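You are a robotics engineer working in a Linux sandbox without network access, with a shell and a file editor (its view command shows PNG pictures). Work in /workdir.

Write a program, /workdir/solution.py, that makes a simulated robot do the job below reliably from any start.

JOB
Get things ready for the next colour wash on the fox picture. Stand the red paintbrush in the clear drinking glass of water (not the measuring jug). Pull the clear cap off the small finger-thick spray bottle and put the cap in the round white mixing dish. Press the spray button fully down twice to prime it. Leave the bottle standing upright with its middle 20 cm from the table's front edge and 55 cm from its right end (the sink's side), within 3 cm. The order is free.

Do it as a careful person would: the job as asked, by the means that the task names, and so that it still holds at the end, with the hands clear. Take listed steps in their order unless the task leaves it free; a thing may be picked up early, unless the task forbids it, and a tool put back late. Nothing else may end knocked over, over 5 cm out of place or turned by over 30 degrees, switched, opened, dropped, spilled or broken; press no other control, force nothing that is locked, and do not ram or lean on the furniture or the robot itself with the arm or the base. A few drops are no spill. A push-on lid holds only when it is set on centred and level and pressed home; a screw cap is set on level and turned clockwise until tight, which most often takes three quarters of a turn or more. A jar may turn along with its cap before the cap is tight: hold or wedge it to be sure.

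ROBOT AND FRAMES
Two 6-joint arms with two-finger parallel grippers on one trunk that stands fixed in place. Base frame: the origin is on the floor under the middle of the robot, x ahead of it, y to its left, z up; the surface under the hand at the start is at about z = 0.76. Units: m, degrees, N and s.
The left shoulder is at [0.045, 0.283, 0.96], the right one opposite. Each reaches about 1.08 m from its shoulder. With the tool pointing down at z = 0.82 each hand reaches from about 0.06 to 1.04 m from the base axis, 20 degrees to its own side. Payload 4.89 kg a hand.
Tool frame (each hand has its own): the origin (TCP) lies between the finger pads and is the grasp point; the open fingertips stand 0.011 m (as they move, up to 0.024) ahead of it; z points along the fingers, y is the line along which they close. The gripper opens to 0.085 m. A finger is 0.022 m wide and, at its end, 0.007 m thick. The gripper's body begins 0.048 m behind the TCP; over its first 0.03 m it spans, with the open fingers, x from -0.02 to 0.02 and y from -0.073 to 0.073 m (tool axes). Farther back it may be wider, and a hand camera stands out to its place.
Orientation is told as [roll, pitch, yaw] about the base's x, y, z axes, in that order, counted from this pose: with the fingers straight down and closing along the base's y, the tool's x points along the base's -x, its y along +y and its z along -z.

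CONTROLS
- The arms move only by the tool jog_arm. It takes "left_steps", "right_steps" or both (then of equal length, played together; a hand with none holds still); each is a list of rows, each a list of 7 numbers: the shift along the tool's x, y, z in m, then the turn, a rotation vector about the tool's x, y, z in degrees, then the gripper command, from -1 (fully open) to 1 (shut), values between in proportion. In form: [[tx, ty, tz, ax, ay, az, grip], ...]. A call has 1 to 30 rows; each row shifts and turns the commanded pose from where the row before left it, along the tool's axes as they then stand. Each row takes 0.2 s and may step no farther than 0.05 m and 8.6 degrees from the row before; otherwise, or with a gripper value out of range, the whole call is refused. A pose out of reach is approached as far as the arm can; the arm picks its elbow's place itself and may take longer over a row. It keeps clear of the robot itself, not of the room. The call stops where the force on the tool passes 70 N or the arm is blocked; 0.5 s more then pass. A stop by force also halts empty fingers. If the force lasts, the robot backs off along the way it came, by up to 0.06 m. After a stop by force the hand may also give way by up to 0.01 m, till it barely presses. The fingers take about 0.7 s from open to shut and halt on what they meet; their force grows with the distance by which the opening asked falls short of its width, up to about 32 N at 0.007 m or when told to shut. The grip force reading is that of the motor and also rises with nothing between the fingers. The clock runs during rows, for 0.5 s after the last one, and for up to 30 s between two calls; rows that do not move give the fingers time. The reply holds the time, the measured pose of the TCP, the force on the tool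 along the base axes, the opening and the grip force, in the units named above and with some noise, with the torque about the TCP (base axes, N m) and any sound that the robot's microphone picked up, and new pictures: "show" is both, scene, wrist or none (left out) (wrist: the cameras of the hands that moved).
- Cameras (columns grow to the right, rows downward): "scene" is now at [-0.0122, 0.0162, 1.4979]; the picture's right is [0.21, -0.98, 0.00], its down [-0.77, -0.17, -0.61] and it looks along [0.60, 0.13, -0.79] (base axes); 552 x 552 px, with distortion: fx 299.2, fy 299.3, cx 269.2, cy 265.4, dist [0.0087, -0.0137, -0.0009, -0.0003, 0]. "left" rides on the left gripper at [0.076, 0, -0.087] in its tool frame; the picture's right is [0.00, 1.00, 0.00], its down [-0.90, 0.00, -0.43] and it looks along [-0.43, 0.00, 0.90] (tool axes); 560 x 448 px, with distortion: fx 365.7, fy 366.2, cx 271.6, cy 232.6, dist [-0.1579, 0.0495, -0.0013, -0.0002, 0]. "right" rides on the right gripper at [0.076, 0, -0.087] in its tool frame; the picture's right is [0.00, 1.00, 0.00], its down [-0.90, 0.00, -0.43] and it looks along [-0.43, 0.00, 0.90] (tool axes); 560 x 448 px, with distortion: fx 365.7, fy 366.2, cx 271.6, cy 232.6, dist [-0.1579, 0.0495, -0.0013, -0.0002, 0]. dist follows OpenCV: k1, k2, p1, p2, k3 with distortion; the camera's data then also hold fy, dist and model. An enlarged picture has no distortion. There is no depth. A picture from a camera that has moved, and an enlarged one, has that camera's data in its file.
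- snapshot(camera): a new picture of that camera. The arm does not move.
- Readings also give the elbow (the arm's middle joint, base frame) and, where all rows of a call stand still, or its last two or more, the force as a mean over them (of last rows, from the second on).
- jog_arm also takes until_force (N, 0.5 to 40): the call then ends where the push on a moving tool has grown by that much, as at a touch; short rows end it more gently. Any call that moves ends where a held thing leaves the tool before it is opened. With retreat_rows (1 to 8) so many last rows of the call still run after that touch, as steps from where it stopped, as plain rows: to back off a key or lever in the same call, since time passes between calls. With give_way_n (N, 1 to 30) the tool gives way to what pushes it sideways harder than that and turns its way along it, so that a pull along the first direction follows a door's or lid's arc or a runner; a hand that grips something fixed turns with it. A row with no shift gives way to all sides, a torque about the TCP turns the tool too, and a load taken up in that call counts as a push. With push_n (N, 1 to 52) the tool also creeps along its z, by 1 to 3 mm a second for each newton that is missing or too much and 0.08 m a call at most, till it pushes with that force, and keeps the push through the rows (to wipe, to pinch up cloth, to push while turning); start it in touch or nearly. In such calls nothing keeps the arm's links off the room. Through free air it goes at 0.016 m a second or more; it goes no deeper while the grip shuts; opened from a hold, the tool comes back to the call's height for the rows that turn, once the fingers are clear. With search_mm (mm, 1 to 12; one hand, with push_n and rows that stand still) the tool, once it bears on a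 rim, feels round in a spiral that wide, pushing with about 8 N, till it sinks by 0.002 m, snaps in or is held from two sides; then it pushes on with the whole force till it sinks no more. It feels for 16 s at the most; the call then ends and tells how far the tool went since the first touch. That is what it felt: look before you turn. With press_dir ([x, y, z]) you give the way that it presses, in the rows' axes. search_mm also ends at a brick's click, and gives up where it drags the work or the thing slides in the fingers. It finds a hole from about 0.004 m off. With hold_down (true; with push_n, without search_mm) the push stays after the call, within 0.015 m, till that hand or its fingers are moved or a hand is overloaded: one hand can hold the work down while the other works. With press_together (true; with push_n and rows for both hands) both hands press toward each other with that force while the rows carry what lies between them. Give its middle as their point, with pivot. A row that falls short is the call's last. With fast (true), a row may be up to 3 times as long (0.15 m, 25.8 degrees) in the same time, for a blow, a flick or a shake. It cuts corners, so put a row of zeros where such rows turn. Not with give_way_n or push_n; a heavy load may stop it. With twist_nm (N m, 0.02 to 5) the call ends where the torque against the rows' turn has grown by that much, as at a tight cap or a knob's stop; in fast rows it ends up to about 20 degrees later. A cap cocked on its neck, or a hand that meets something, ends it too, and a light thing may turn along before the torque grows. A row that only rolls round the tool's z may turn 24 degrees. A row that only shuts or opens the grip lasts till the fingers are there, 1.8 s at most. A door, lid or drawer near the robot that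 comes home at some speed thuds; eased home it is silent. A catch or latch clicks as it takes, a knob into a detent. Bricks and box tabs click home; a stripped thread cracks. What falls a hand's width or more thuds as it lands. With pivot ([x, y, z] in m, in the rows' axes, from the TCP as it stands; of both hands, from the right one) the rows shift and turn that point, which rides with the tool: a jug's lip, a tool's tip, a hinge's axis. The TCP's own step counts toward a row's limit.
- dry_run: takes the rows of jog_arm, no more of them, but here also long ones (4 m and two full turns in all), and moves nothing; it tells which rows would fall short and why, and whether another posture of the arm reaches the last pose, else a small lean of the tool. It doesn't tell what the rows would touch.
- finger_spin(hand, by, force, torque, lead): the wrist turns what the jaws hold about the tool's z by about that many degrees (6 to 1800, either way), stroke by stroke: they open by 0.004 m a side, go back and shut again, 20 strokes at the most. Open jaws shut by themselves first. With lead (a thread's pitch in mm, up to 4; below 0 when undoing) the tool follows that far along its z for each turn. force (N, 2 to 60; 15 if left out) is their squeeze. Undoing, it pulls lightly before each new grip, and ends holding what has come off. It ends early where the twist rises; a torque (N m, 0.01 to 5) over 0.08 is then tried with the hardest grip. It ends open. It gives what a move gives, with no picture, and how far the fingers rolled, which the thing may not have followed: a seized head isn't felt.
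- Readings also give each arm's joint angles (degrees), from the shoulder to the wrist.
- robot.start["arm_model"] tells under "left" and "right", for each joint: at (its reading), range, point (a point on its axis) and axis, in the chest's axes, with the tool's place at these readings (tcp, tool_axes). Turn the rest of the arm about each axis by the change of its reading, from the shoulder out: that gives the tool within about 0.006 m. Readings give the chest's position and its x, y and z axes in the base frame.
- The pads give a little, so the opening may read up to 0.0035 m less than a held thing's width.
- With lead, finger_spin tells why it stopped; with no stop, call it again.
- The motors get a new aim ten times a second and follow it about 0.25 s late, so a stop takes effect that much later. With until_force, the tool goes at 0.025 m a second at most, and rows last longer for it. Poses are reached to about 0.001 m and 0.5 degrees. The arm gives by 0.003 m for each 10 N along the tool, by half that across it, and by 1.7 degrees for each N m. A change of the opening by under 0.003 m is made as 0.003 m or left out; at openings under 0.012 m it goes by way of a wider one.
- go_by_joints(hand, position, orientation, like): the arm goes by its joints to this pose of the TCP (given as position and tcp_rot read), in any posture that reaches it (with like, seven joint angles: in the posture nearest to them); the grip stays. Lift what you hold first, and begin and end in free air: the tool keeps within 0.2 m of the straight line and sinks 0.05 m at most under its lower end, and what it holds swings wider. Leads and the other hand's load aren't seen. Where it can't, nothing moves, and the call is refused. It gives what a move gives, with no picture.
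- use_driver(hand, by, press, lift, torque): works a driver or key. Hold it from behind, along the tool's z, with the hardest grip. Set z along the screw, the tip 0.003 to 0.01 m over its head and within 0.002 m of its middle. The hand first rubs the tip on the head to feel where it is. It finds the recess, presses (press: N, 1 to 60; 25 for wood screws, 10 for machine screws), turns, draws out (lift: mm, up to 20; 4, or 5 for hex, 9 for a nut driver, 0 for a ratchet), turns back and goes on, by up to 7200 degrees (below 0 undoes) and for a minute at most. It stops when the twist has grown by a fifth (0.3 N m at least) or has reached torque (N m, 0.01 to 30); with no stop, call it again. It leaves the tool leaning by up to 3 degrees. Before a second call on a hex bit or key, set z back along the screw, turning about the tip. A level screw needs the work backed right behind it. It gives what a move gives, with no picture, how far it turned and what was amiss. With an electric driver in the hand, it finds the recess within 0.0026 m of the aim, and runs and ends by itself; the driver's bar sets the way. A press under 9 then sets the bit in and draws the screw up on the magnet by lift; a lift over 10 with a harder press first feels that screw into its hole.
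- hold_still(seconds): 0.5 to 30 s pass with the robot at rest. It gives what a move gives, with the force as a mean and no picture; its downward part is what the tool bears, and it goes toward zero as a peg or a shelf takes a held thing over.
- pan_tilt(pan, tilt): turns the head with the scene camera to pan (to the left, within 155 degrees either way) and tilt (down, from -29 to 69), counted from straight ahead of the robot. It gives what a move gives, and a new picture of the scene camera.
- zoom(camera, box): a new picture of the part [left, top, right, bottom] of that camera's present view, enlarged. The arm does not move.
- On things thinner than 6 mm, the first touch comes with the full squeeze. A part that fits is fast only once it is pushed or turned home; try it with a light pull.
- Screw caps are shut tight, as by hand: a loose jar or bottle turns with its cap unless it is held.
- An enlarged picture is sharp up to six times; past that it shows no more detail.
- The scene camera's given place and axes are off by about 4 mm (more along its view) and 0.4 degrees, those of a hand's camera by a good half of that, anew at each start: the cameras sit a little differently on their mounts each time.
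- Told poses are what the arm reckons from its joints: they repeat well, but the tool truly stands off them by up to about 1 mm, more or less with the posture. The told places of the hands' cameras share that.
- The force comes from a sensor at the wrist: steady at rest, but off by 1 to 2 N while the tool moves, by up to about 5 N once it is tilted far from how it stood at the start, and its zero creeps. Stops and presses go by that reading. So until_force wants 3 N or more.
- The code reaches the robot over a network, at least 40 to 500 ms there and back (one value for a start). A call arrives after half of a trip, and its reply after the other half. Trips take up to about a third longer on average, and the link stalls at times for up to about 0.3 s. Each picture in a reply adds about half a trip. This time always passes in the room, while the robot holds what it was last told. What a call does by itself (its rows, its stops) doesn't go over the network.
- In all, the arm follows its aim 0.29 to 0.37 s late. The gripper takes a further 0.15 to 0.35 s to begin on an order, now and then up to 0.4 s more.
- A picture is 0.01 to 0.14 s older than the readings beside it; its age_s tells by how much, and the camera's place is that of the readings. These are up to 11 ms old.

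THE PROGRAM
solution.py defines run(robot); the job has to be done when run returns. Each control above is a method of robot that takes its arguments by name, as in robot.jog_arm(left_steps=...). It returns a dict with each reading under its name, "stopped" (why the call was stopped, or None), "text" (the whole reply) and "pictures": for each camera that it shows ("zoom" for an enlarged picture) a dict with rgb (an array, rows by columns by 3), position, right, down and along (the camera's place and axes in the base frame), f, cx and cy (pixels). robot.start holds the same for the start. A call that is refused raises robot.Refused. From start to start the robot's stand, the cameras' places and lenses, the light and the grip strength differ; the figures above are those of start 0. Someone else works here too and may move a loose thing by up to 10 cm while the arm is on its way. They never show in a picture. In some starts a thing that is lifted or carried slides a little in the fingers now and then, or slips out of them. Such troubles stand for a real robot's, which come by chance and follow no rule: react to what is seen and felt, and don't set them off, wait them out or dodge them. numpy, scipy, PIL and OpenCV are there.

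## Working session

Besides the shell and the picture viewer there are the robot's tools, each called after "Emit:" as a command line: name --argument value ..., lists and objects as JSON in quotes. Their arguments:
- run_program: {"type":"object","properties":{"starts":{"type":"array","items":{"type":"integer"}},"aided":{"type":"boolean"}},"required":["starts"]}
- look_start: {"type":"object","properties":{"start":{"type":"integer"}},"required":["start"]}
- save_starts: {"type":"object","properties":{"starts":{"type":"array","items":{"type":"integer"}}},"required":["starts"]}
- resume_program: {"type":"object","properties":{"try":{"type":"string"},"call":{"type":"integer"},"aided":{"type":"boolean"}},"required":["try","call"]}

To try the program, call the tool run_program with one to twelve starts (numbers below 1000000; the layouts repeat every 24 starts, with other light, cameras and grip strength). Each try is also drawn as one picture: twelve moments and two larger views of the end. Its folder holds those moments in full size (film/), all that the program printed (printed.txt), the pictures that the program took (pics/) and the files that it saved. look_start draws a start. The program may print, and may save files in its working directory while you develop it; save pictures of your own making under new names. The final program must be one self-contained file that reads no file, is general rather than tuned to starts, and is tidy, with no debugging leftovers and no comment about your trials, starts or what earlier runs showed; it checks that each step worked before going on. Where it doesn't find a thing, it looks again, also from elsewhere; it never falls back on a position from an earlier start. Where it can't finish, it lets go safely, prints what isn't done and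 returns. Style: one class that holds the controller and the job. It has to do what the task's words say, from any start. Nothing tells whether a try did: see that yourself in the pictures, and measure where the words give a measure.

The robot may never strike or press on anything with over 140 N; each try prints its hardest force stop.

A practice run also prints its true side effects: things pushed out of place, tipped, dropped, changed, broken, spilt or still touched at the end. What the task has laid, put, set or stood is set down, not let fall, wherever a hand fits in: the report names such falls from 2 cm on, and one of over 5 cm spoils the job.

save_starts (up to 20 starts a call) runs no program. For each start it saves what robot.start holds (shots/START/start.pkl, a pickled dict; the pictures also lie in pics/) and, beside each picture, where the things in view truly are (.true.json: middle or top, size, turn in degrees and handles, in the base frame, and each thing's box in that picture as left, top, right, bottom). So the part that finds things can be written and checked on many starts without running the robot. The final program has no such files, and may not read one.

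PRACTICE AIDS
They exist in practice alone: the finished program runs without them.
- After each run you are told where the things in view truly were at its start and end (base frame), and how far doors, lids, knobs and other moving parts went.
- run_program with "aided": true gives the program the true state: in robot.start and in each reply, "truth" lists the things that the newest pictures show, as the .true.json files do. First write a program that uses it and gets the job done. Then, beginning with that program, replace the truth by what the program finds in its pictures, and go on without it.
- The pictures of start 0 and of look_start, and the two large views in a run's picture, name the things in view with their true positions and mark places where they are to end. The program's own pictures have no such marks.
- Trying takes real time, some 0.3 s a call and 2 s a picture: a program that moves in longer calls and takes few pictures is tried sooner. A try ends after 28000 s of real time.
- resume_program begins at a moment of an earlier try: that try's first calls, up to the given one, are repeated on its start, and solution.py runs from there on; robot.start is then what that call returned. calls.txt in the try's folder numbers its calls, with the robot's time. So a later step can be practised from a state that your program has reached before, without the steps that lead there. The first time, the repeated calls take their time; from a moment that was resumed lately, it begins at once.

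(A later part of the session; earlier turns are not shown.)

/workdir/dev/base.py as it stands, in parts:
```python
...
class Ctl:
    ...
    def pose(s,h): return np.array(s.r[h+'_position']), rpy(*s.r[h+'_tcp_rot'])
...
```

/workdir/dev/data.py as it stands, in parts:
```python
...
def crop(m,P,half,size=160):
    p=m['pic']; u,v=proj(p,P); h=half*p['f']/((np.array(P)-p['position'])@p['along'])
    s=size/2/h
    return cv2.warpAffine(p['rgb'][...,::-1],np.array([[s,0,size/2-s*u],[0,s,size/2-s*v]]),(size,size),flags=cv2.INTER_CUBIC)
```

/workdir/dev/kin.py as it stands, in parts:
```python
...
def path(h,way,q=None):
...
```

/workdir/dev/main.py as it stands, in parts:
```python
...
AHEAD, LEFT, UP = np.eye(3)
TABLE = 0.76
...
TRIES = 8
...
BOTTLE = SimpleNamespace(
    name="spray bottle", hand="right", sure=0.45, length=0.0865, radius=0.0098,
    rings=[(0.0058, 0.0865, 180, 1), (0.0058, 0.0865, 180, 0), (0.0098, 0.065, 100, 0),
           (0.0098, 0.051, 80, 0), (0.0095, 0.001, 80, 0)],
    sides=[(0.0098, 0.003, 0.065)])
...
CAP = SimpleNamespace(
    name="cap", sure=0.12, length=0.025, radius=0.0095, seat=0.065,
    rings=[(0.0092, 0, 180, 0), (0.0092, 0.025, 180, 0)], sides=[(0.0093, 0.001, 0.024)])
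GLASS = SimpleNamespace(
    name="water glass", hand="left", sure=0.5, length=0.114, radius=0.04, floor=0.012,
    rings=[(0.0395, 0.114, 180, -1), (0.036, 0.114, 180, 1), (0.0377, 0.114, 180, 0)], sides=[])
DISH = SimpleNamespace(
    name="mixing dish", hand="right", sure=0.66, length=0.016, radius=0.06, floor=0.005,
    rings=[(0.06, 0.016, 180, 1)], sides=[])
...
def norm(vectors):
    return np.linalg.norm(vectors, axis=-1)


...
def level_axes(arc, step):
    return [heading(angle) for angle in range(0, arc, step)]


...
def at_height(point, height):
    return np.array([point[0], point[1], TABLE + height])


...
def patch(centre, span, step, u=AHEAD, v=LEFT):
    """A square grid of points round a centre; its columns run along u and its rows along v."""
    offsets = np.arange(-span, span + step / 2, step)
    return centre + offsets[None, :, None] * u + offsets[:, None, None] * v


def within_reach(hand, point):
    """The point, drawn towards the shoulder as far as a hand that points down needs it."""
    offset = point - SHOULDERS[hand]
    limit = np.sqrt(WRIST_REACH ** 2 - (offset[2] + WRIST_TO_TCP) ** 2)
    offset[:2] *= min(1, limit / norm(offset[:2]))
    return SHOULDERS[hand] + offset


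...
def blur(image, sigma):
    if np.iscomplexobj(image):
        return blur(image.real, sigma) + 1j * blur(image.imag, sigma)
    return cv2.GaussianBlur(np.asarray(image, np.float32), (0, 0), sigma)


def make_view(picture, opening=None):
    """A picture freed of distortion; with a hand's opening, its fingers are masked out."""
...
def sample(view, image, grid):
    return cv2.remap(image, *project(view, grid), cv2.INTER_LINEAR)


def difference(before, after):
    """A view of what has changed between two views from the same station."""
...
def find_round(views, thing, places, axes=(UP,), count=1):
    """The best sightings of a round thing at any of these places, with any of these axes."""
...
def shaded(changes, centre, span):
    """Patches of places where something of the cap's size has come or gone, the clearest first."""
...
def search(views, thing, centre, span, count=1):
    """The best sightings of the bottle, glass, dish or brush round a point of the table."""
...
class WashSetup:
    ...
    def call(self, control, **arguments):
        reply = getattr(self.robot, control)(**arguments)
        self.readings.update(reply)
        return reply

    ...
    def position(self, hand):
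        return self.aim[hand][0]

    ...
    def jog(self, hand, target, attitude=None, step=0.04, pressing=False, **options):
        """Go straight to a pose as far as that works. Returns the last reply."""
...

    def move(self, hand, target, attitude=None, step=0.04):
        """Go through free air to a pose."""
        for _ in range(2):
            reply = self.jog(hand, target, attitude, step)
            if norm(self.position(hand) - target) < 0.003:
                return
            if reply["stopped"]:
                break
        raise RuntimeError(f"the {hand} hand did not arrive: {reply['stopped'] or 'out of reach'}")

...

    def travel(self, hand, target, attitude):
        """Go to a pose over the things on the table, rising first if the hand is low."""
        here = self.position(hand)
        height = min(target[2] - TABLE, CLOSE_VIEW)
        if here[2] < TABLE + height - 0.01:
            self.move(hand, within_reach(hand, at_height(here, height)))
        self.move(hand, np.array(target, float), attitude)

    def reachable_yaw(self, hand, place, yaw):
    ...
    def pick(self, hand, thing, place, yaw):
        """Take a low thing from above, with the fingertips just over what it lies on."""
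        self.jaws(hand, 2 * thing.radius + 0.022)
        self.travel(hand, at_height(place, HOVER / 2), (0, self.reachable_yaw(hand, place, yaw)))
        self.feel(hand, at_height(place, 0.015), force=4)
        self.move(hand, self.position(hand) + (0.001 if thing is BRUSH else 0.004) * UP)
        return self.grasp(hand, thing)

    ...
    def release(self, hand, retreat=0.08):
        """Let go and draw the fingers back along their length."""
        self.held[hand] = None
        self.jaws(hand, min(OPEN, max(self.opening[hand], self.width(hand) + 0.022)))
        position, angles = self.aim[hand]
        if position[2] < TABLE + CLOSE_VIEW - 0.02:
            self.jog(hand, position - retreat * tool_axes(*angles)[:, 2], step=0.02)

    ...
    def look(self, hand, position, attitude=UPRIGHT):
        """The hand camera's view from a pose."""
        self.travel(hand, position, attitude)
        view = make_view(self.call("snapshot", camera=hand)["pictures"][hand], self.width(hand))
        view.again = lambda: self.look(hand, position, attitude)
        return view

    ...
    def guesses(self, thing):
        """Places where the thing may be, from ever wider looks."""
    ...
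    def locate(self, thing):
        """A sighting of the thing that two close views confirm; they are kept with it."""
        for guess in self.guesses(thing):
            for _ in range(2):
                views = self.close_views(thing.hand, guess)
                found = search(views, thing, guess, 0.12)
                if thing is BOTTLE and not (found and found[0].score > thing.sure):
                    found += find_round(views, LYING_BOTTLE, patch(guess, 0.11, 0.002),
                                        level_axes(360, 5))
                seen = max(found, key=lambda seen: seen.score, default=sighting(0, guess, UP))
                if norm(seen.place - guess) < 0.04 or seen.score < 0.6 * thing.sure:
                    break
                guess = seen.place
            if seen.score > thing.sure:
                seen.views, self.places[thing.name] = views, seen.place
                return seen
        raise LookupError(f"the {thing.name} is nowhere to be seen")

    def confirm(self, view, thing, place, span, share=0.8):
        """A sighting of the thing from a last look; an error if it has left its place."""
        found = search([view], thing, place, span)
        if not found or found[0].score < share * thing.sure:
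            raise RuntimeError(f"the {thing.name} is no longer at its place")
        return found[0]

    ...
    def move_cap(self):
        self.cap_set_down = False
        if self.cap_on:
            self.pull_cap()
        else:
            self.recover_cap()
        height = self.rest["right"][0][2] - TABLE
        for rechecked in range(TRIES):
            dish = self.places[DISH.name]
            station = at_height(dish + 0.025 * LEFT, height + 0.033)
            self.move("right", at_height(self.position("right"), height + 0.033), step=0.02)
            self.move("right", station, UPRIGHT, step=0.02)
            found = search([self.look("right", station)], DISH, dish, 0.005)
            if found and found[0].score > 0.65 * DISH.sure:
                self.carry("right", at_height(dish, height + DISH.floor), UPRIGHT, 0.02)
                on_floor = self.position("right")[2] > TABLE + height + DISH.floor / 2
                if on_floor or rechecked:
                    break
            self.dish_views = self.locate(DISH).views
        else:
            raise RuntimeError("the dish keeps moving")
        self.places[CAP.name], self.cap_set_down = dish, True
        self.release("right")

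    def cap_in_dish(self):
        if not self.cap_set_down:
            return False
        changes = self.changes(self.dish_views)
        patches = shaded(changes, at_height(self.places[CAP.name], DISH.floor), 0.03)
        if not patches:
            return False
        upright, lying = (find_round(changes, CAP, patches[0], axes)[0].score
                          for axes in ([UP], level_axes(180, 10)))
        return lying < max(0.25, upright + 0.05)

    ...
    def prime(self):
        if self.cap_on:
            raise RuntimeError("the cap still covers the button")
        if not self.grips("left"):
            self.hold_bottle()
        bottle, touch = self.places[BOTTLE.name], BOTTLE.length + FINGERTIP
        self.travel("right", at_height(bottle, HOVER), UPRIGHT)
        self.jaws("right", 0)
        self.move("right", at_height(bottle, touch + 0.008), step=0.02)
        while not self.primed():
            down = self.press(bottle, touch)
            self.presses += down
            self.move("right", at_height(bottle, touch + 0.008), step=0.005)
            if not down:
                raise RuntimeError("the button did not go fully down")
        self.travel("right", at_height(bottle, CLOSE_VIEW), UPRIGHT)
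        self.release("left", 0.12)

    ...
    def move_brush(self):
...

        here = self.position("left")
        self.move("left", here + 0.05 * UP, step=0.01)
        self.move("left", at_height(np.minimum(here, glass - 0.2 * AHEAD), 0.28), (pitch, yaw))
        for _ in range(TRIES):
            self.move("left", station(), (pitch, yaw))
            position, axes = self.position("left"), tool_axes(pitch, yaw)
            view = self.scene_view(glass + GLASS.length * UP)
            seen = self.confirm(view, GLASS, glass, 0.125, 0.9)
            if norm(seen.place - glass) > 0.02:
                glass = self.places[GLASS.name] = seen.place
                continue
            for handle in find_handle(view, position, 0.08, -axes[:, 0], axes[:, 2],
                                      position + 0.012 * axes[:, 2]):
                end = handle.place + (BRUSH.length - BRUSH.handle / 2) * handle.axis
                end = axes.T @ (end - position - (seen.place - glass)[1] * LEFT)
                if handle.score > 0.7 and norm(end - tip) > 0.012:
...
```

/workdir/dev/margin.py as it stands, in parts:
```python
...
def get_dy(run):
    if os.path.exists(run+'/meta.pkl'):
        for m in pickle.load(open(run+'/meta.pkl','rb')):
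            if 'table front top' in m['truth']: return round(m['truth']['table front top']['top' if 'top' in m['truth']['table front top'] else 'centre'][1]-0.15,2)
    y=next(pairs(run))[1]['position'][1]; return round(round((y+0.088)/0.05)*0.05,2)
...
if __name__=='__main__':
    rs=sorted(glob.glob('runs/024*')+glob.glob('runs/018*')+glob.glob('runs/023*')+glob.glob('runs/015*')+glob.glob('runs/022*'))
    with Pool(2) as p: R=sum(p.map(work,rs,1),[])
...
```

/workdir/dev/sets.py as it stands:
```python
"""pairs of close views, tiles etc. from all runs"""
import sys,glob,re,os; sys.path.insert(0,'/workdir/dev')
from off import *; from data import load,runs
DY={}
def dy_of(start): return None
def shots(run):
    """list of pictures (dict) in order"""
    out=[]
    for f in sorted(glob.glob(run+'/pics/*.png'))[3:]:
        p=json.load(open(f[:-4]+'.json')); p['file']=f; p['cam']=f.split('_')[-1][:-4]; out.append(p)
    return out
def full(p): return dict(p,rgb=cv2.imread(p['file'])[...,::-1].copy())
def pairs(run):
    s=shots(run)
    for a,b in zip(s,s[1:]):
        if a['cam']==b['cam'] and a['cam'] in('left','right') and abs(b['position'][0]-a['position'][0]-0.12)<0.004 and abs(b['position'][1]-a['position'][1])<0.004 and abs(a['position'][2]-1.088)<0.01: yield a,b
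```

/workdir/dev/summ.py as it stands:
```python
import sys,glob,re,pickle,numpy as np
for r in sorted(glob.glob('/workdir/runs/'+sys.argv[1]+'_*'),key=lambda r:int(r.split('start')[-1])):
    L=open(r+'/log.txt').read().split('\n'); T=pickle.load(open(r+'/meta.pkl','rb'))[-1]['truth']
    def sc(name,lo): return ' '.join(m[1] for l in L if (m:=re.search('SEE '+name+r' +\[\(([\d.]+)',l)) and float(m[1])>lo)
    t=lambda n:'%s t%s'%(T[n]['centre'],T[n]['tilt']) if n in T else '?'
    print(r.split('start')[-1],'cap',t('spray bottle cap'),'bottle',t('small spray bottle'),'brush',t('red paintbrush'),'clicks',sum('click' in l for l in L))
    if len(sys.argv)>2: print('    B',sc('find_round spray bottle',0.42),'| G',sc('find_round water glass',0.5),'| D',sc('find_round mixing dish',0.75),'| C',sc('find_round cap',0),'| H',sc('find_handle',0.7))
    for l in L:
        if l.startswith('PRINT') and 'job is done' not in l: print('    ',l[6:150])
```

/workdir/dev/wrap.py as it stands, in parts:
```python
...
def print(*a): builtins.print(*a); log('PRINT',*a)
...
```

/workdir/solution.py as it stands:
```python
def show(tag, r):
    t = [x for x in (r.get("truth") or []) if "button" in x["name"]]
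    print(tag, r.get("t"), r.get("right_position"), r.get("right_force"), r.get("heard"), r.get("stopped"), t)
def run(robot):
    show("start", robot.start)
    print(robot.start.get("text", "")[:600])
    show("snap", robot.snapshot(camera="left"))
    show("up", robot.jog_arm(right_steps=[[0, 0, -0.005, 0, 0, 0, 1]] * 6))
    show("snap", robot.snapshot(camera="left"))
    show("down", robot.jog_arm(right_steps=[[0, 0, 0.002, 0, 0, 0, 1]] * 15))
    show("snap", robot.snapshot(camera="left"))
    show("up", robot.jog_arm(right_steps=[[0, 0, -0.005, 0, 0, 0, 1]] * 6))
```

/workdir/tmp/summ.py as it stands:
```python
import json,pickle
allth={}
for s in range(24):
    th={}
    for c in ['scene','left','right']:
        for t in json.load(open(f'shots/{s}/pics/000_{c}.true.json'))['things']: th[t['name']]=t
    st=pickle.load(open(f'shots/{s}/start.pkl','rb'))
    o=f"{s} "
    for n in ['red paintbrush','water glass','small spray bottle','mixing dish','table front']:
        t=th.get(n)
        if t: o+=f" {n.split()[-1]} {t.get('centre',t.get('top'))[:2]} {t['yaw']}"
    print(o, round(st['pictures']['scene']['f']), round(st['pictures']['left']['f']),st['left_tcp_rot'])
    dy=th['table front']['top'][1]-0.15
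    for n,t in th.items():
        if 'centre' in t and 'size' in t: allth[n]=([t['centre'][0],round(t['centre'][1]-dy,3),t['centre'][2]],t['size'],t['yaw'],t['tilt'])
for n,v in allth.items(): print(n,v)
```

```bash
cd /workdir && python3 - <<'EOF'
s=open('dev/main.py').read()
def rep(a,b):
    global s
    assert s.count(a)==1,a
    s=s.replace(a,b)
rep('hand="right", sure=0.45,','hand="right", sure=0.46,')
rep('''    def move(self, hand, target, attitude=None, step=0.04):
        """Go through free air to a pose."""
        for _ in range(2):
            reply = self.jog(hand, target, attitude, step)
            if norm(self.position(hand) - target) < 0.003:
                return
''','''    def move(self, hand, target, attitude=None, step=0.04, within=0.003):
        """Go through free air to a pose."""
        for _ in range(2):
            reply = self.jog(hand, target, attitude, step)
            if norm(self.position(hand) - target) < (0.003 if reply["stopped"] else within):
                return
''')
rep('''    def travel(self, hand, target, attitude):''','''    def travel(self, hand, target, attitude, within=0.003):''')
rep('''            self.move(hand, within_reach(hand, at_height(here, height)))
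        self.move(hand, np.array(target, float), attitude)
''','''            self.move(hand, within_reach(hand, at_height(here, height)), within=0.03)
        self.move(hand, np.array(target, float), attitude, within=within)
''')
rep('''        """The hand camera's view from a pose."""
        self.travel(hand, position, attitude)
''','''        """The hand camera's view from a pose, or from as near to it as the arm reaches."""
        self.travel(hand, position, attitude, within=0.08)
''')
rep('''        """A sighting of the thing that two close views confirm; they are kept with it."""
        for guess in self.guesses(thing):
''','''        """A sighting of the thing that two close views confirm; they are kept with it."""
        last = self.places.get(thing.name, np.inf)
        for guess in self.guesses(thing):
''')
rep('''                found = search(views, thing, guess, 0.12)
                if thing is BOTTLE and''','''                found = search(views, thing, guess, 0.12)
                if found and norm(found[0].place - last) < 0.01:
                    found[0].score *= 1.15  # a fainter match will do just where the thing was left
                if thing is BOTTLE and''')
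rep('''        height = self.rest["right"][0][2] - TABLE
        for rechecked in range(TRIES):
''','''        height, unmoved = self.rest["right"][0][2] - TABLE, False
        for _ in range(TRIES):
''')
rep('''            if found and found[0].score > 0.65 * DISH.sure:
''','''            if unmoved or (found and found[0].score > 0.8 * DISH.sure):
''')
rep('''                if on_floor or rechecked:
                    break
            self.dish_views = self.locate(DISH).views
''','''                if on_floor or unmoved:
                    break
            seen = self.locate(DISH)
            self.dish_views, unmoved = seen.views, norm(seen.place - dish) < 0.008
''')
rep('''raise RuntimeError("the cap still covers the button")''','''raise LookupError("the button is still hidden under the cap")''')
rep('''                raise RuntimeError("the button did not go fully down")
''','''                raise RuntimeError("the button did not go fully down")
            print(f"Press {self.presses}: the button went fully down.")
''')
open('dev/main.py','w').write(s)
EOF
cp dev/main.py solution.py
cat > tmp/chk.py <<'EOF'
import sys; sys.path.insert(0,'dev')
from margin import *; from data import crop
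rows=[]
for run in sorted(glob.glob('runs/'+sys.argv[1]+'*')):
    S=shots(run); dy=get_dy(run); dish=np.array([.75,-.32+dy,.76]); glass=np.array([.79,.061+dy,.76]); o=[run[-3:]]
    for p in S:
        if p['cam']=='right' and p['position'][2]<0.93 and norm(np.array(p['position'][:2])-dish[:2])<0.1:
            v=make_view(full(p),0.018); o.append('dish %.2f off:%s'%(search([v],DISH,dish,0.005)[0].score,[round(float(search([v],DISH,dish+0.03*w,0.005)[0].score),2) for w in level_axes(360,90)]))
    z=[p for p in S if p['cam']=='zoom'][-1]; o.append('glass %s'%[round(float(s.score),2) for s in search([make_view(full(z))],GLASS,glass,0.125,2)])
    P=[p for p in pairs(run) if p[0]['cam']=='right' and norm(np.array(p[1]['position'][:2])-dish[:2]-[.01,-.056])<0.04]
    if len(P)>=2 and '100' not in run:
        ch=[difference(make_view(full(a),0.085),make_view(full(b),0.085)) for a,b in zip(P[-2],P[-1])]
        pt=shaded(ch,at_height(dish,DISH.floor),0.03)
        o.append('cap %s'%([round(float(find_round(ch,CAP,pt[0],ax)[0].score),2) for ax in([UP],level_axes(180,10))] if pt else None))
        rows.append(crop(dict(pic=full(P[-1][0])),dish,0.075,200))
    print(*o)
while len(rows)%6: rows.append(rows[0]*0)
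cv2.imwrite('tmp/a.png',np.vstack([np.hstack(rows[i:i+6]) for i in range(0,len(rows),6)]))
EOF
export OMP_NUM_THREADS=1; python3 tmp/chk.py 024
```

```text
100 glass [0.68, 0.27]
101 dish 0.83 off:[0.33, 0.18, 0.31, 0.24] glass [0.7, 0.26] cap [0.13, 0.13]
102 dish 0.71 off:[0.29, 0.16, 0.39, 0.36] glass [0.66, 0.28] cap [0.53, 0.24]
103 dish 0.78 off:[0.31, 0.12, 0.35, 0.3] glass [0.56, 0.26] cap [0.14, 0.13]
104 dish 0.90 off:[0.29, 0.16, 0.27, 0.31] glass [0.63, 0.3] cap [0.54, 0.25]
105 dish 0.85 off:[0.33, 0.27, 0.3, 0.35] glass [0.84, 0.29] cap [0.43, 0.22]
106 dish 0.77 off:[0.29, 0.2, 0.4, 0.29] glass [0.7, 0.27] cap [0.61, 0.28]
107 dish 0.86 off:[0.34, 0.28, 0.3, 0.29] glass [0.71, 0.28] cap [0.5, 0.24]
108 dish 0.84 off:[0.28, 0.13, 0.35, 0.35] glass [0.71, 0.24] cap [0.14, 0.11]
109 dish 0.82 off:[0.31, 0.2, 0.26, 0.33] glass [0.56, 0.28] cap [0.41, 0.26]
110 dish 0.86 off:[0.29, 0.18, 0.32, 0.25] glass [0.13, 0.12] cap [0.44, 0.22]
111 dish 0.63 off:[0.25, 0.21, 0.37, 0.3] glass [0.8, 0.24] cap [0.35, 0.24]
```

View /workdir/tmp/a.png

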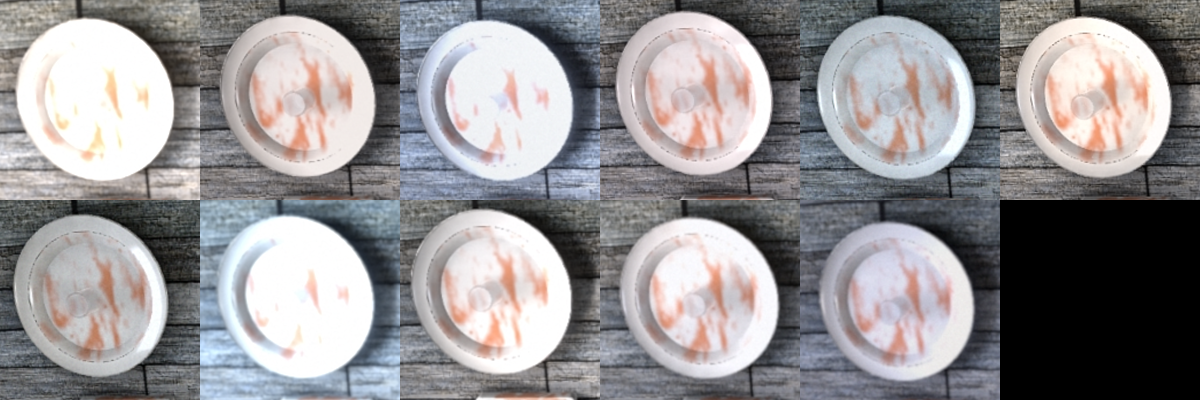

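```bash
cd /workdir && cat > tmp/sh.py <<'EOF'
import sys; sys.path.insert(0,'dev')
from margin import *; from data import crop
rows=[]
for run in sorted(glob.glob('runs/024*'))[1:]:
    dy=get_dy(run); dish=np.array([.75,-.32+dy,.76])
    P=[p for p in pairs(run) if p[0]['cam']=='right' and norm(np.array(p[1]['position'][:2])-dish[:2]-[.01,-.056])<0.04]
    ch=[difference(make_view(full(a),0.085),make_view(full(b),0.085)) for a,b in zip(P[-2],P[-1])]
    grid=patch(at_height(dish,0.005),0.03,0.0015)
    sh=sum(sample(v,blur(abs(blur(v.tone*v.usable,5)),4),grid) for v in ch)/2
    print(run[-3:],'shade %.3f'%sh.max(),'floor grey',[float(np.median(sample(v,v.rgb.mean(2),grid)).round()) for v in ch])
    if run[-3:] in('101','103','108'):
        S=shots(run); near=[p for p in S if p['cam']=='right' and p['position'][2]<0.93][-1]
        rows.append(np.hstack([crop(dict(pic=full(p)),dish,0.075,240) for p in(P[-2][0],P[-1][0],P[-2][1],P[-1][1],near)]))
cv2.imwrite('tmp/a.png',np.vstack(rows))
EOF
python3 tmp/sh.py
```

```text
101 shade 0.046 floor grey [255.0, 255.0]
102 shade 0.127 floor grey [216.0, 232.0]
103 shade 0.050 floor grey [242.0, 255.0]
104 shade 0.100 floor grey [213.0, 217.0]
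105 shade 0.074 floor grey [196.0, 182.0]
106 shade 0.135 floor grey [228.0, 203.0]
107 shade 0.086 floor grey [182.0, 178.0]
108 shade 0.057 floor grey [255.0, 255.0]
109 shade 0.121 floor grey [234.0, 234.0]
110 shade 0.119 floor grey [222.0, 233.0]
111 shade 0.125 floor grey [210.0, 208.0]
```

View /workdir/tmp/a.png

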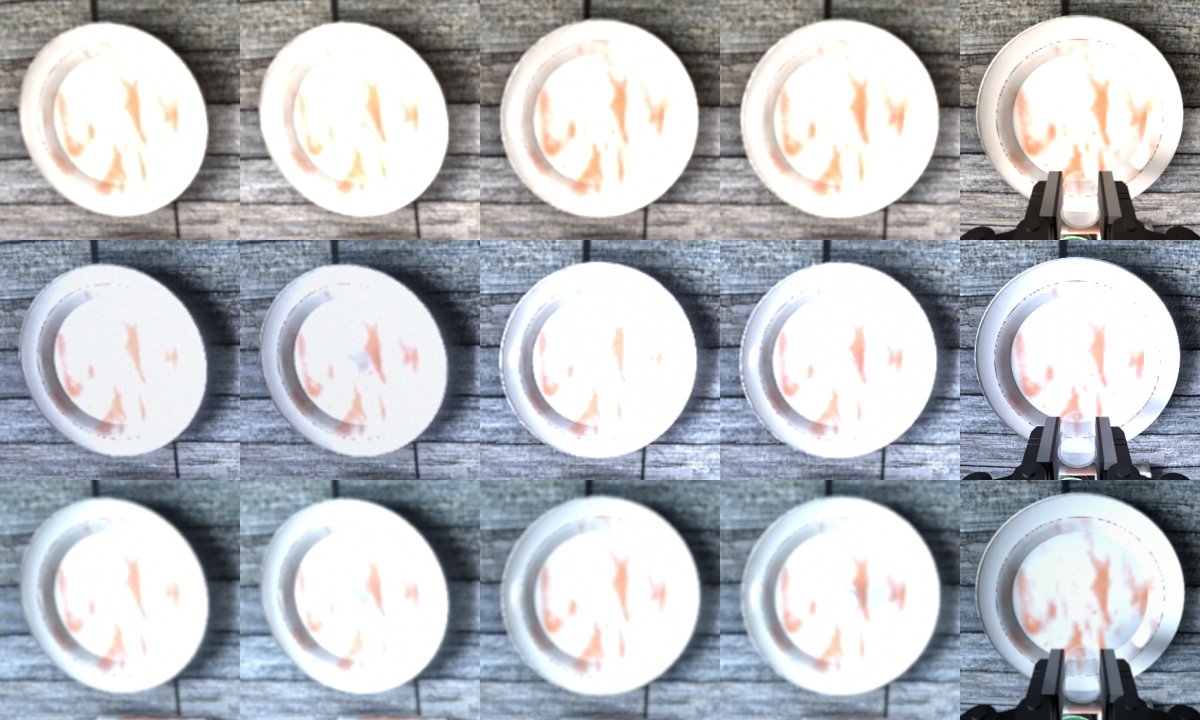

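```bash
cd /workdir && python3 - <<'EOF'
s=open('dev/main.py').read()
a='''        if not patches:
            return False
'''
b='''        if not patches:  # glare on the white dish can hide the clear cap, so feel for it
            felt = self.pick("right", CAP, self.places[CAP.name], 90)
            self.release("right")
            return felt
'''
assert s.count(a)==1
open('dev/main.py','w').write(s.replace(a,b))
EOF
cat > tmp/force.py <<'EOF'
_shaded=shaded
def shaded(changes,centre,span): return [] if span<0.05 else _shaded(changes,centre,span)
LIMIT=300
EOF
cat dev/main.py dev/wrap.py tmp/force.py > solution.py
```

```text
(no output)
```

Emit:
run_program --starts '[100,101,110]' --aided true

```text
start 100: the program ran to its end; ended at 274 s after 161 calls; force stops 0; side effects: none; picture: runs/026_start100/film.png
truly, at the start (base frame, m): red paintbrush middle [0.563, 0.033, 0.764], turned -57.0 degrees; water glass middle [0.79, -0.039, 0.817], turned -90.0 degrees; small spray bottle middle [0.772, -0.132, 0.798], turned -90.0 degrees; spray button middle [0.772, -0.132, 0.841], slid to -0.0 (shut 0.0, open 0.005); table front top [0.345, 0.05, 0.76], turned -90.0 degrees; painted fox card middle [0.68, 0.07, 0.76], turned -92.0 degrees; dark red felt pen middle [0.674, 0.204, 0.764], turned -146.0 degrees; spray bottle cap middle [0.772, -0.132, 0.837], turned -90.0 degrees; clear ruler middle [0.612, 0.255, 0.761], turned -60.0 degrees; blank card middle [0.585, -0.25, 0.76], turned -93.0 degrees; dark red pen cap middle [0.635, 0.262, 0.764], turned -146.0 degrees; orange felt pen middle [0.732, 0.174, 0.764], turned 28.0 degrees; yellow paint pan middle [0.715, -0.28, 0.766], turned -50.0 degrees; orange paint pan middle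 [0.715, -0.242, 0.766], turned -90.0 degrees; red paint pan middle [0.715, -0.318, 0.766], turned -10.0 degrees; scarlet felt pen middle [0.673, 0.272, 0.764], turned -157.0 degrees
truly, at the end (base frame, m): red paintbrush middle [0.8, -0.06, 0.854], turned 14.0 degrees; water glass middle [0.79, -0.039, 0.817], turned -90.0 degrees; small spray bottle middle [0.427, -0.103, 0.798], turned -90.0 degrees; spray button middle [0.427, -0.103, 0.841], slid to -0.0 (shut 0.0, open 0.005); table front top [0.345, 0.05, 0.76], turned -90.0 degrees; paper ball middle [0.53, -0.58, 0.775], turned -70.0 degrees; fan rotor middle [0.748, 0.555, 0.875], turned to 0.0 degrees (shut 0.0, open 360.0); pencil middle [0.49, 0.38, 0.764], turned -87.0 degrees; pencil sketch card middle [0.59, 0.428, 0.76], turned -86.0 degrees; scarlet pen cap middle [0.646, 0.337, 0.764], turned -157.0 degrees; sponge middle [0.7, -0.835, 0.926]; dark red pen cap middle [0.635, 0.262, 0.764], turned -146.0 degrees; clear ruler middle [0.612, 0.255, 0.761], turned -60.0 degrees
truly, parts that move: spray button slides from 0 (shut) to 5 (open) mm: -0 at the start, -0 to -0 on the way, -0 at the end; fan rotor turns from 0 (shut) to 360 (open) degrees: 0 at the start, 0 to 0 on the way, 0 at the end; fan switch slides from 0 (shut) to 12 (open) mm: 0 at the start, 0 to 0 on the way, 0 at the end
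Press 1: the button went fully down.
Press 2: the button went fully down.
The job is done.

start 101: the program ran to its end; ended at 282 s after 158 calls; force stops 0; side effects: none; picture: runs/026_start101/film.png
truly, at the start (base frame, m): red paintbrush middle [0.563, 0.083, 0.764], turned -57.0 degrees; water glass middle [0.79, 0.011, 0.817], turned -90.0 degrees; small spray bottle middle [0.772, -0.082, 0.798], turned -90.0 degrees; spray button middle [0.772, -0.082, 0.841], slid to -0.0 (shut 0.0, open 0.005); table front top [0.345, 0.1, 0.76], turned -90.0 degrees; clear ruler middle [0.612, 0.305, 0.761], turned -60.0 degrees; dark red pen cap middle [0.635, 0.312, 0.764], turned -146.0 degrees; dark red felt pen middle [0.674, 0.254, 0.764], turned -146.0 degrees; blank card middle [0.585, -0.2, 0.76], turned -93.0 degrees; scarlet felt pen middle [0.674, 0.322, 0.764], turned -157.0 degrees; painted fox card middle [0.68, 0.12, 0.76], turned -92.0 degrees; salmon pen cap middle [0.677, 0.343, 0.764], turned -145.0 degrees; orange felt pen middle [0.732, 0.224, 0.764], turned 28.0 degrees; salmon felt pen middle [0.716, 0.285, 0.764], turned -145.0 degrees; scarlet pen cap middle [0.646, 0.387, 0.764], turned -157.0 degrees; pencil middle [0.49, 0.43, 0.764], turned -87.0 degrees
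truly, at the end (base frame, m): red paintbrush middle [0.797, -0.013, 0.856], turned 15.0 degrees; water glass middle [0.79, 0.011, 0.817], turned -90.0 degrees; small spray bottle middle [0.418, -0.05, 0.798], turned -90.0 degrees; spray button middle [0.418, -0.05, 0.841], slid to -0.0 (shut 0.0, open 0.005); table front top [0.345, 0.1, 0.76], turned -90.0 degrees; paper ball middle [0.53, -0.53, 0.775], turned -70.0 degrees; pencil middle [0.49, 0.43, 0.764], turned -87.0 degrees; pencil sketch card middle [0.59, 0.478, 0.76], turned -86.0 degrees; fan rotor middle [0.748, 0.605, 0.875], turned to 0.0 degrees (shut 0.0, open 360.0); sponge middle [0.7, -0.785, 0.926]; scarlet pen cap middle [0.646, 0.387, 0.764], turned -157.0 degrees; clear ruler middle [0.612, 0.305, 0.761], turned -60.0 degrees; dark red pen cap middle [0.635, 0.312, 0.764], turned -146.0 degrees; salmon pen cap middle [0.677, 0.343, 0.764], turned -145.0 degrees; scarlet felt pen middle [0.674, 0.322, 0.764], turned -157.0 degrees
truly, parts that move: spray button slides from 0 (shut) to 5 (open) mm: -0 at the start, -0 to 5 on the way, -0 at the end; fan rotor turns from 0 (shut) to 360 (open) degrees: 0 at the start, 0 to 0 on the way, 0 at the end
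Press 1: the button went fully down.
Press 2: the button went fully down.
The job is done.

start 110: the program ran to its end; ended at 238 s after 158 calls; force stops 0; side effects: none; picture: runs/026_start110/film.png
truly, at the start (base frame, m): red paintbrush middle [0.563, 0.083, 0.764], turned -57.0 degrees; water glass middle [0.79, 0.011, 0.817], turned -90.0 degrees; small spray bottle middle [0.772, -0.082, 0.798], turned -90.0 degrees; spray button middle [0.772, -0.082, 0.841], slid to -0.0 (shut 0.0, open 0.005); table front top [0.345, 0.1, 0.76], turned -90.0 degrees; blank card middle [0.585, -0.2, 0.76], turned -93.0 degrees; red paint pan middle [0.715, -0.268, 0.766], turned -10.0 degrees; yellow paint pan middle [0.715, -0.23, 0.766], turned -50.0 degrees; orange paint pan middle [0.715, -0.192, 0.766], turned -90.0 degrees; paint tin middle [0.735, -0.23, 0.766], turned -90.0 degrees; green paint pan middle [0.755, -0.268, 0.766], turned 110.0 degrees; blue paint pan middle [0.755, -0.23, 0.766], turned 70.0 degrees; mixing dish middle [0.75, -0.37, 0.769], turned -90.0 degrees; spray bottle cap middle [0.772, -0.082, 0.837], turned -90.0 degrees; brown paint pan middle [0.755, -0.192, 0.766], turned 30.0 degrees; paper ball middle [0.53, -0.53, 0.775], turned -70.0 degrees
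truly, at the end (base frame, m): red paintbrush middle [0.795, -0.012, 0.856], turned 13.0 degrees; water glass middle [0.79, 0.011, 0.817], turned -90.0 degrees; small spray bottle middle [0.419, -0.05, 0.798], turned -90.0 degrees; spray button middle [0.419, -0.05, 0.841], slid to -0.0 (shut 0.0, open 0.005); table front top [0.345, 0.1, 0.76], turned -90.0 degrees; paper ball middle [0.53, -0.53, 0.775], turned -70.0 degrees; pencil middle [0.49, 0.43, 0.764], turned -87.0 degrees; pencil sketch card middle [0.59, 0.478, 0.76], turned -86.0 degrees; fan rotor middle [0.748, 0.605, 0.875], turned to 0.0 degrees (shut 0.0, open 360.0); sponge middle [0.7, -0.785, 0.926]; scarlet pen cap middle [0.646, 0.387, 0.764], turned -157.0 degrees; clear ruler middle [0.612, 0.305, 0.761], turned -60.0 degrees; dark red pen cap middle [0.635, 0.312, 0.764], turned -146.0 degrees; salmon pen cap middle [0.677, 0.343, 0.764], turned -145.0 degrees; scarlet felt pen middle [0.674, 0.322, 0.764], turned -157.0 degrees
truly, parts that move: spray button slides from 0 (shut) to 5 (open) mm: -0 at the start, -0 to 5 on the way, -0 at the end; fan rotor turns from 0 (shut) to 360 (open) degrees: 0 at the start, 0 to 0 on the way, 0 at the end
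Press 1: the button went fully down.
Press 2: the button went fully down.
The job is done.
```

```bash
cd /workdir && python3 dev/summ.py 026 v; for s in 100 101 110; do echo == $s; grep -E "prime|cap_in_dish" runs/026_start$s/log.txt | cut -c1-170; ls runs/026_start$s/film | tr '\n' ' '; echo; done
```

```text
100 cap [0.752, -0.423, 0.777] t0 bottle [0.427, -0.103, 0.798] t0 brush [0.8, -0.06, 0.854] t25 clicks 2
    B 0.73 0.51 0.43 0.53 0.51 0.52 0.62 | G 0.63 0.67 0.74 0.66 0.65 0.71 | D 0.85 | C  | H 0.99 0.95 0.95 0.95 0.95 0.94 0.87
     Press 1: the button went fully down.
     Press 2: the button went fully down.
101 cap [0.75, -0.369, 0.777] t0 bottle [0.418, -0.05, 0.798] t0 brush [0.797, -0.013, 0.856] t22 clicks 2
    B 0.67 0.57 0.45 0.48 0.46 0.64 | G 0.75 0.74 0.66 0.87 0.65 0.83 | D 1.0 0.99 0.81 | C  | H 0.93 0.94 0.97 0.94 0.95 0.95 0.94 1.0
     Press 1: the button went fully down.
     Press 2: the button went fully down.
110 cap [0.747, -0.369, 0.777] t0 bottle [0.419, -0.05, 0.798] t0 brush [0.795, -0.012, 0.856] t24 clicks 2
    B 0.65 0.71 0.82 0.66 0.68 0.71 0.74 | G 0.72 0.52 0.57 0.55 0.52 | D 0.99 0.98 0.83 | C  | H 0.95 0.94 0.94 0.98 0.95 0.95 0.95 1.06
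     Press 1: the button went fully down.
     Press 2: the button went fully down.
== 100
90 t135 r 1 [0.7508, -0.4207, 0.8722] [-0.1, -0.1, 90.1] F [0.3, 0.8, 0.2] w 0.0852   jaws<changes<cap_in_dish
91 t137 r 4 [0.7505, -0.4206, 0.9999] [-0.1, 0.0, 90.1] F [0.0, -0.1, 0.4] w 0.0852   move<travel<look<<lambda><changes<cap_in_dish
92 t139 r 4 [0.6175, -0.3934, 0.9995] [-0.3, 0.0, 90.1] F [0.2, 0.4, 0.5] w 0.0852   move<travel<look<<lambda><changes<cap_in_dish
93 PIC 31 right look<<lambda><changes<cap_in_dish
94 t141 r 4 [0.7376, -0.3931, 0.9999] [0.0, 0.0, 90.1] F [-0.3, 0.3, 0.2] w 0.0852   move<travel<look<<lambda><changes<cap_in_dish
95 PIC 32 right look<<lambda><changes<cap_in_dish
96 t143 r 1 [0.7377, -0.3932, 0.9999] [-0.1, -0.1, 89.7] F [-0.4, 0.1, 0.6] w 0.0413   jaws<pick<cap_in_dish
97 t145 r 5 [0.7515, -0.4211, 0.8298] [-0.1, -0.1, 89.7] F [0.1, 0.0, -0.3] w 0.0413   move<travel<pick<cap_in_dish
98 t148 r 12 [0.7515, -0.4211, 0.787] [0.0, 0.0, 89.7] F [-0.2, 0.0, 1.3] w 0.0413  stopped in row 12 (right hand): the force on the t feel<pick<cap_in_dish
99 t150 r 1 [0.7514, -0.4211, 0.7907] [-0.1, -0.1, 89.7] F [0.1, 0.4, 0.4] w 0.0413   move<pick<cap_in_dish
100 t151 r 1 [0.7514, -0.4211, 0.7908] [-0.1, -0.1, 89.7] F [0.2, 0.3, 0.6] w 0.0192   jaws<grasp<pick<cap_in_dish
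101 t153 r 1 [0.7514, -0.4211, 0.7908] [-0.1, -0.1, 89.7] F [0.3, 0.1, 0.5] w 0.0413   jaws<release<cap_in_dish
102 t155 r 4 [0.7512, -0.421, 0.8708] [-0.1, -0.1, 89.7] F [-0.4, 0.2, 0.2] w 0.0415   release<cap_in_dish
103 t156 r 1 [0.751, -0.4208, 0.8996] [-0.1, -0.1, 89.7] F [-0.3, 0.9, 0.1] w 0.0415   move<travel<prime
104 t159 r 12 [0.4253, -0.1016, 0.8987] [0.0, 0.3, 90.1] F [0.4, 0.1, 0.3] w 0.0415   move<travel<prime
105 t161 r 1 [0.4251, -0.1015, 0.8987] [0.1, 0.2, 90.1] F [0.3, 0.0, 0.3] w 0.0   jaws<prime
106 t162 r 2 [0.4251, -0.1014, 0.877] [0.1, 0.2, 90.1] F [-0.1, 0.6, 1.3] w 0.0   move<prime
107 t166 r 16 [0.4258, -0.1012, 0.8643] [-0.4, 0.0, 90.2] F [-9.1, -2.9, 45.8] w 0.0 click  press<prime
108 t168 r 7 [0.4257, -0.1018, 0.8766] [-0.1, 0.1, 90.1] F [-0.3, 0.4, 0.5] w 0.0   move<prime
109 t173 r 16 [0.4265, -0.1012, 0.8642] [-0.5, 0.1, 90.2] F [-8.2, -3.2, 45.3] w 0.0 click  press<prime
110 t175 r 7 [0.4251, -0.1016, 0.8761] [-0.1, 0.1, 90.1] F [-0.3, 0.0, 0.0] w 0.0   move<prime
111 t177 r 4 [0.425, -0.1016, 0.9983] [-0.1, 0.1, 90.1] F [0.1, 0.3, 0.1] w 0.0   move<travel<prime
112 t178 r 1 [0.4252, -0.1015, 0.9983] [-0.1, 0.1, 90.1] F [0.0, 0.3, 0.4] w 0.0   move<travel<prime
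113 t179 l 1 [0.4273, -0.0962, 0.794] [0.1, -45.0, -90.1] F [-0.3, -0.1, -0.3] w 0.0408   jaws<release<prime
114 t182 l 7 [0.4268, -0.0113, 0.8784] [0.2, -45.1, -90.1] F [-0.6, 0.1, -0.3] w 0.0408   release<prime
00_0s.png 01_18s.png 02_35s.png 03_52s.png 04_72s.png 05_89s.png 06_116s.png 07_139s.png 08_168s.png 09_198s.png 10_235s.png 11_274s.png 
== 101
90 t142 r 1 [0.7487, -0.3704, 0.8722] [0.1, 0.2, 90.0] F [-0.1, -0.6, -1.4] w 0.0851   jaws<changes<cap_in_dish
91 t144 r 4 [0.7487, -0.3707, 1.0004] [0.1, 0.2, 90.0] F [0.3, 0.1, -0.6] w 0.0851   move<travel<look<<lambda><changes<cap_in_dish
92 t146 r 3 [0.6424, -0.3492, 1.0004] [0.0, -0.1, 90.0] F [0.7, 0.3, -0.1] w 0.0851   move<travel<look<<lambda><changes<cap_in_dish
93 PIC 31 right look<<lambda><changes<cap_in_dish
94 t148 r 4 [0.7623, -0.3492, 1.0003] [0.4, -0.3, 90.1] F [0.4, -0.1, -0.4] w 0.0851   move<travel<look<<lambda><changes<cap_in_dish
95 PIC 32 right look<<lambda><changes<cap_in_dish
96 t151 r 1 [0.7624, -0.3494, 1.0] [0.2, -0.3, 90.1] F [0.1, 0.3, -0.5] w 0.0413   jaws<pick<cap_in_dish
97 t153 r 5 [0.7504, -0.3696, 0.8301] [0.3, -0.3, 90.1] F [0.4, -0.6, 0.2] w 0.0413   move<travel<pick<cap_in_dish
98 t156 r 12 [0.7498, -0.3697, 0.7873] [0.2, -0.3, 90.1] F [0.8, -0.5, 0.3] w 0.0413  stopped in row 12 (right hand): the force on the t feel<pick<cap_in_dish
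99 t157 r 1 [0.7499, -0.3696, 0.7913] [0.2, -0.3, 90.1] F [0.1, 0.1, -1.1] w 0.0413   move<pick<cap_in_dish
100 t159 r 1 [0.7499, -0.3696, 0.7913] [0.2, -0.3, 90.1] F [0.3, 0.1, -0.9] w 0.0192   jaws<grasp<pick<cap_in_dish
101 t161 r 1 [0.7499, -0.3696, 0.7913] [0.2, -0.3, 90.1] F [0.5, 0.0, -1.1] w 0.0416   jaws<release<cap_in_dish
102 t163 r 5 [0.7497, -0.3702, 0.8708] [0.2, -0.3, 90.1] F [-0.4, 0.0, -1.2] w 0.0416   release<cap_in_dish
103 t164 r 1 [0.7504, -0.3702, 0.8994] [0.2, -0.3, 90.1] F [0.0, -0.5, -1.0] w 0.0416   move<travel<prime
104 t167 r 12 [0.4217, -0.0487, 0.8993] [-0.3, 0.1, 89.5] F [0.9, -0.6, -0.3] w 0.0416   move<travel<prime
105 t169 r 1 [0.422, -0.0489, 0.8993] [-0.2, 0.0, 89.5] F [0.8, -0.5, -0.4] w 0.0   jaws<prime
106 t170 r 2 [0.422, -0.0492, 0.8779] [-0.2, 0.0, 89.5] F [0.2, -0.1, 0.0] w 0.0   move<prime
107 t175 r 16 [0.4231, -0.0487, 0.8644] [-0.4, -0.1, 89.6] F [-6.6, -3.8, 41.9] w 0.0 click  press<prime
108 t177 r 7 [0.4223, -0.049, 0.8771] [-0.2, 0.0, 89.5] F [-0.1, 0.1, -0.7] w 0.0   move<prime
109 t181 r 16 [0.4229, -0.0486, 0.8645] [-0.6, -0.1, 89.6] F [-6.3, -3.8, 43.7] w 0.0 click  press<prime
110 t184 r 7 [0.4221, -0.0489, 0.8768] [-0.2, 0.0, 89.5] F [0.9, 0.0, -0.5] w 0.0   move<prime
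111 t185 r 4 [0.422, -0.0491, 0.9985] [-0.2, 0.0, 89.5] F [0.6, 0.0, -0.5] w 0.0   move<travel<prime
112 t186 r 1 [0.422, -0.0491, 0.9986] [-0.2, 0.0, 89.5] F [0.3, 0.0, -0.1] w 0.0   move<travel<prime
113 t188 l 1 [0.4181, -0.0446, 0.7961] [-0.1, -45.2, -90.2] F [0.5, -2.0, -0.5] w 0.0416   jaws<release<prime
114 t190 l 7 [0.4182, 0.0404, 0.8807] [-0.1, -45.3, -90.2] F [0.5, -1.7, -0.9] w 0.0416   release<prime
00_0s.png 01_19s.png 02_38s.png 03_55s.png 04_75s.png 05_93s.png 06_122s.png 07_148s.png 08_177s.png 09_207s.png 10_250s.png 11_282s.png 
== 110
90 t116 r 1 [0.7463, -0.3707, 0.8711] [0.1, 0.1, 90.0] F [0.1, 0.0, -0.6] w 0.0848   jaws<changes<cap_in_dish
91 t117 r 4 [0.747, -0.3712, 0.9996] [0.1, 0.1, 90.0] F [0.3, 0.1, -0.4] w 0.0848   move<travel<look<<lambda><changes<cap_in_dish
92 t119 r 3 [0.6486, -0.3635, 1.0002] [0.0, 0.1, 90.0] F [0.5, 0.0, -0.5] w 0.0848   move<travel<look<<lambda><changes<cap_in_dish
93 PIC 31 right look<<lambda><changes<cap_in_dish
94 t121 r 4 [0.7689, -0.364, 0.9997] [0.3, 0.1, 90.1] F [0.2, 0.0, -0.3] w 0.0848   move<travel<look<<lambda><changes<cap_in_dish
95 PIC 32 right look<<lambda><changes<cap_in_dish
96 t123 r 1 [0.7687, -0.3642, 0.9997] [0.1, 0.1, 90.0] F [0.1, -0.2, 0.0] w 0.0409   jaws<pick<cap_in_dish
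97 t124 r 5 [0.7474, -0.3706, 0.8303] [0.1, 0.1, 90.0] F [0.3, 0.1, -0.4] w 0.0409   move<travel<pick<cap_in_dish
98 t127 r 12 [0.7471, -0.3708, 0.7865] [0.1, 0.1, 90.0] F [0.4, 0.4, 0.9] w 0.0409  stopped in row 12 (right hand): the force on the t feel<pick<cap_in_dish
99 t128 r 1 [0.7467, -0.3707, 0.7907] [0.1, 0.1, 90.0] F [0.2, 0.3, -0.3] w 0.0409   move<pick<cap_in_dish
100 t130 r 1 [0.7467, -0.3707, 0.7907] [0.2, 0.1, 90.0] F [0.5, 0.1, -0.2] w 0.0193   jaws<grasp<pick<cap_in_dish
101 t131 r 1 [0.7467, -0.3707, 0.7907] [0.2, 0.1, 90.0] F [0.0, 0.0, 0.0] w 0.0412   jaws<release<cap_in_dish
102 t132 r 4 [0.747, -0.371, 0.8705] [0.1, 0.1, 90.0] F [0.1, 0.2, -0.3] w 0.0412   release<cap_in_dish
103 t133 r 1 [0.7468, -0.3707, 0.9007] [0.1, 0.1, 90.0] F [-0.1, 0.4, -0.2] w 0.0412   move<travel<prime
104 t136 r 12 [0.4206, -0.0519, 0.9016] [0.1, 0.2, 90.0] F [0.3, 0.4, -0.1] w 0.0412   move<travel<prime
105 t138 r 1 [0.4207, -0.0519, 0.9016] [0.1, 0.0, 90.0] F [0.4, -0.2, -0.1] w 0.0   jaws<prime
106 t139 r 2 [0.4206, -0.0519, 0.8799] [0.1, 0.1, 90.0] F [0.3, 0.3, -0.1] w 0.0   move<prime
107 t143 r 16 [0.4212, -0.051, 0.8642] [-0.2, 0.0, 90.1] F [-5.3, -5.3, 35.9] w 0.0 click  press<prime
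108 t145 r 7 [0.4212, -0.051, 0.8794] [0.1, 0.0, 90.0] F [0.3, 0.4, -0.4] w 0.0   move<prime
109 t149 r 16 [0.4214, -0.0508, 0.864] [-0.3, -0.2, 90.1] F [-4.6, -2.7, 36.1] w 0.0 click  press<prime
110 t151 r 7 [0.4209, -0.0512, 0.8788] [0.1, 0.0, 90.0] F [0.1, 0.0, -0.4] w 0.0   move<prime
111 t152 r 4 [0.4212, -0.0516, 1.0012] [0.0, 0.0, 90.0] F [0.1, 0.1, -0.3] w 0.0   move<travel<prime
112 t153 r 1 [0.4212, -0.0517, 1.0008] [0.1, 0.0, 90.0] F [0.1, 0.2, -0.7] w 0.0   move<travel<prime
113 t154 l 1 [0.4189, -0.045, 0.7954] [0.2, -45.0, -90.6] F [-0.8, 0.0, 1.4] w 0.0417   jaws<release<prime
114 t156 l 7 [0.4194, 0.0392, 0.8796] [0.2, -45.1, -90.6] F [-0.7, -0.1, 1.1] w 0.0417   release<prime
00_0s.png 01_19s.png 02_37s.png 03_48s.png 04_66s.png 05_85s.png 06_107s.png 07_127s.png 08_153s.png 09_172s.png 10_208s.png 11_238s.png 
```

```bash
cd /workdir && python3 - <<'EOF'
s=open('dev/main.py').read()
def rep(a,b):
    global s
    assert s.count(a)==1,a
    s=s.replace(a,b)
rep('def confirm(self, view, thing, place, span, share=0.8):','def confirm(self, view, thing, place, span, share=0.7):')
rep('self.confirm(view, GLASS, glass, 0.125, 0.9)','self.confirm(view, GLASS, glass, 0.125, 0.8)')
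rep('''            self.presses += down
''','''            self.presses += down
            self.call("hold_still", seconds=2)
''')
open('dev/main.py','w').write(s)
EOF
cp dev/main.py solution.py; awk 'length>100{print FNR": "length}' solution.py; python3 -c "import solution"; rm -rf __pycache__
```

```text
(no output)
```

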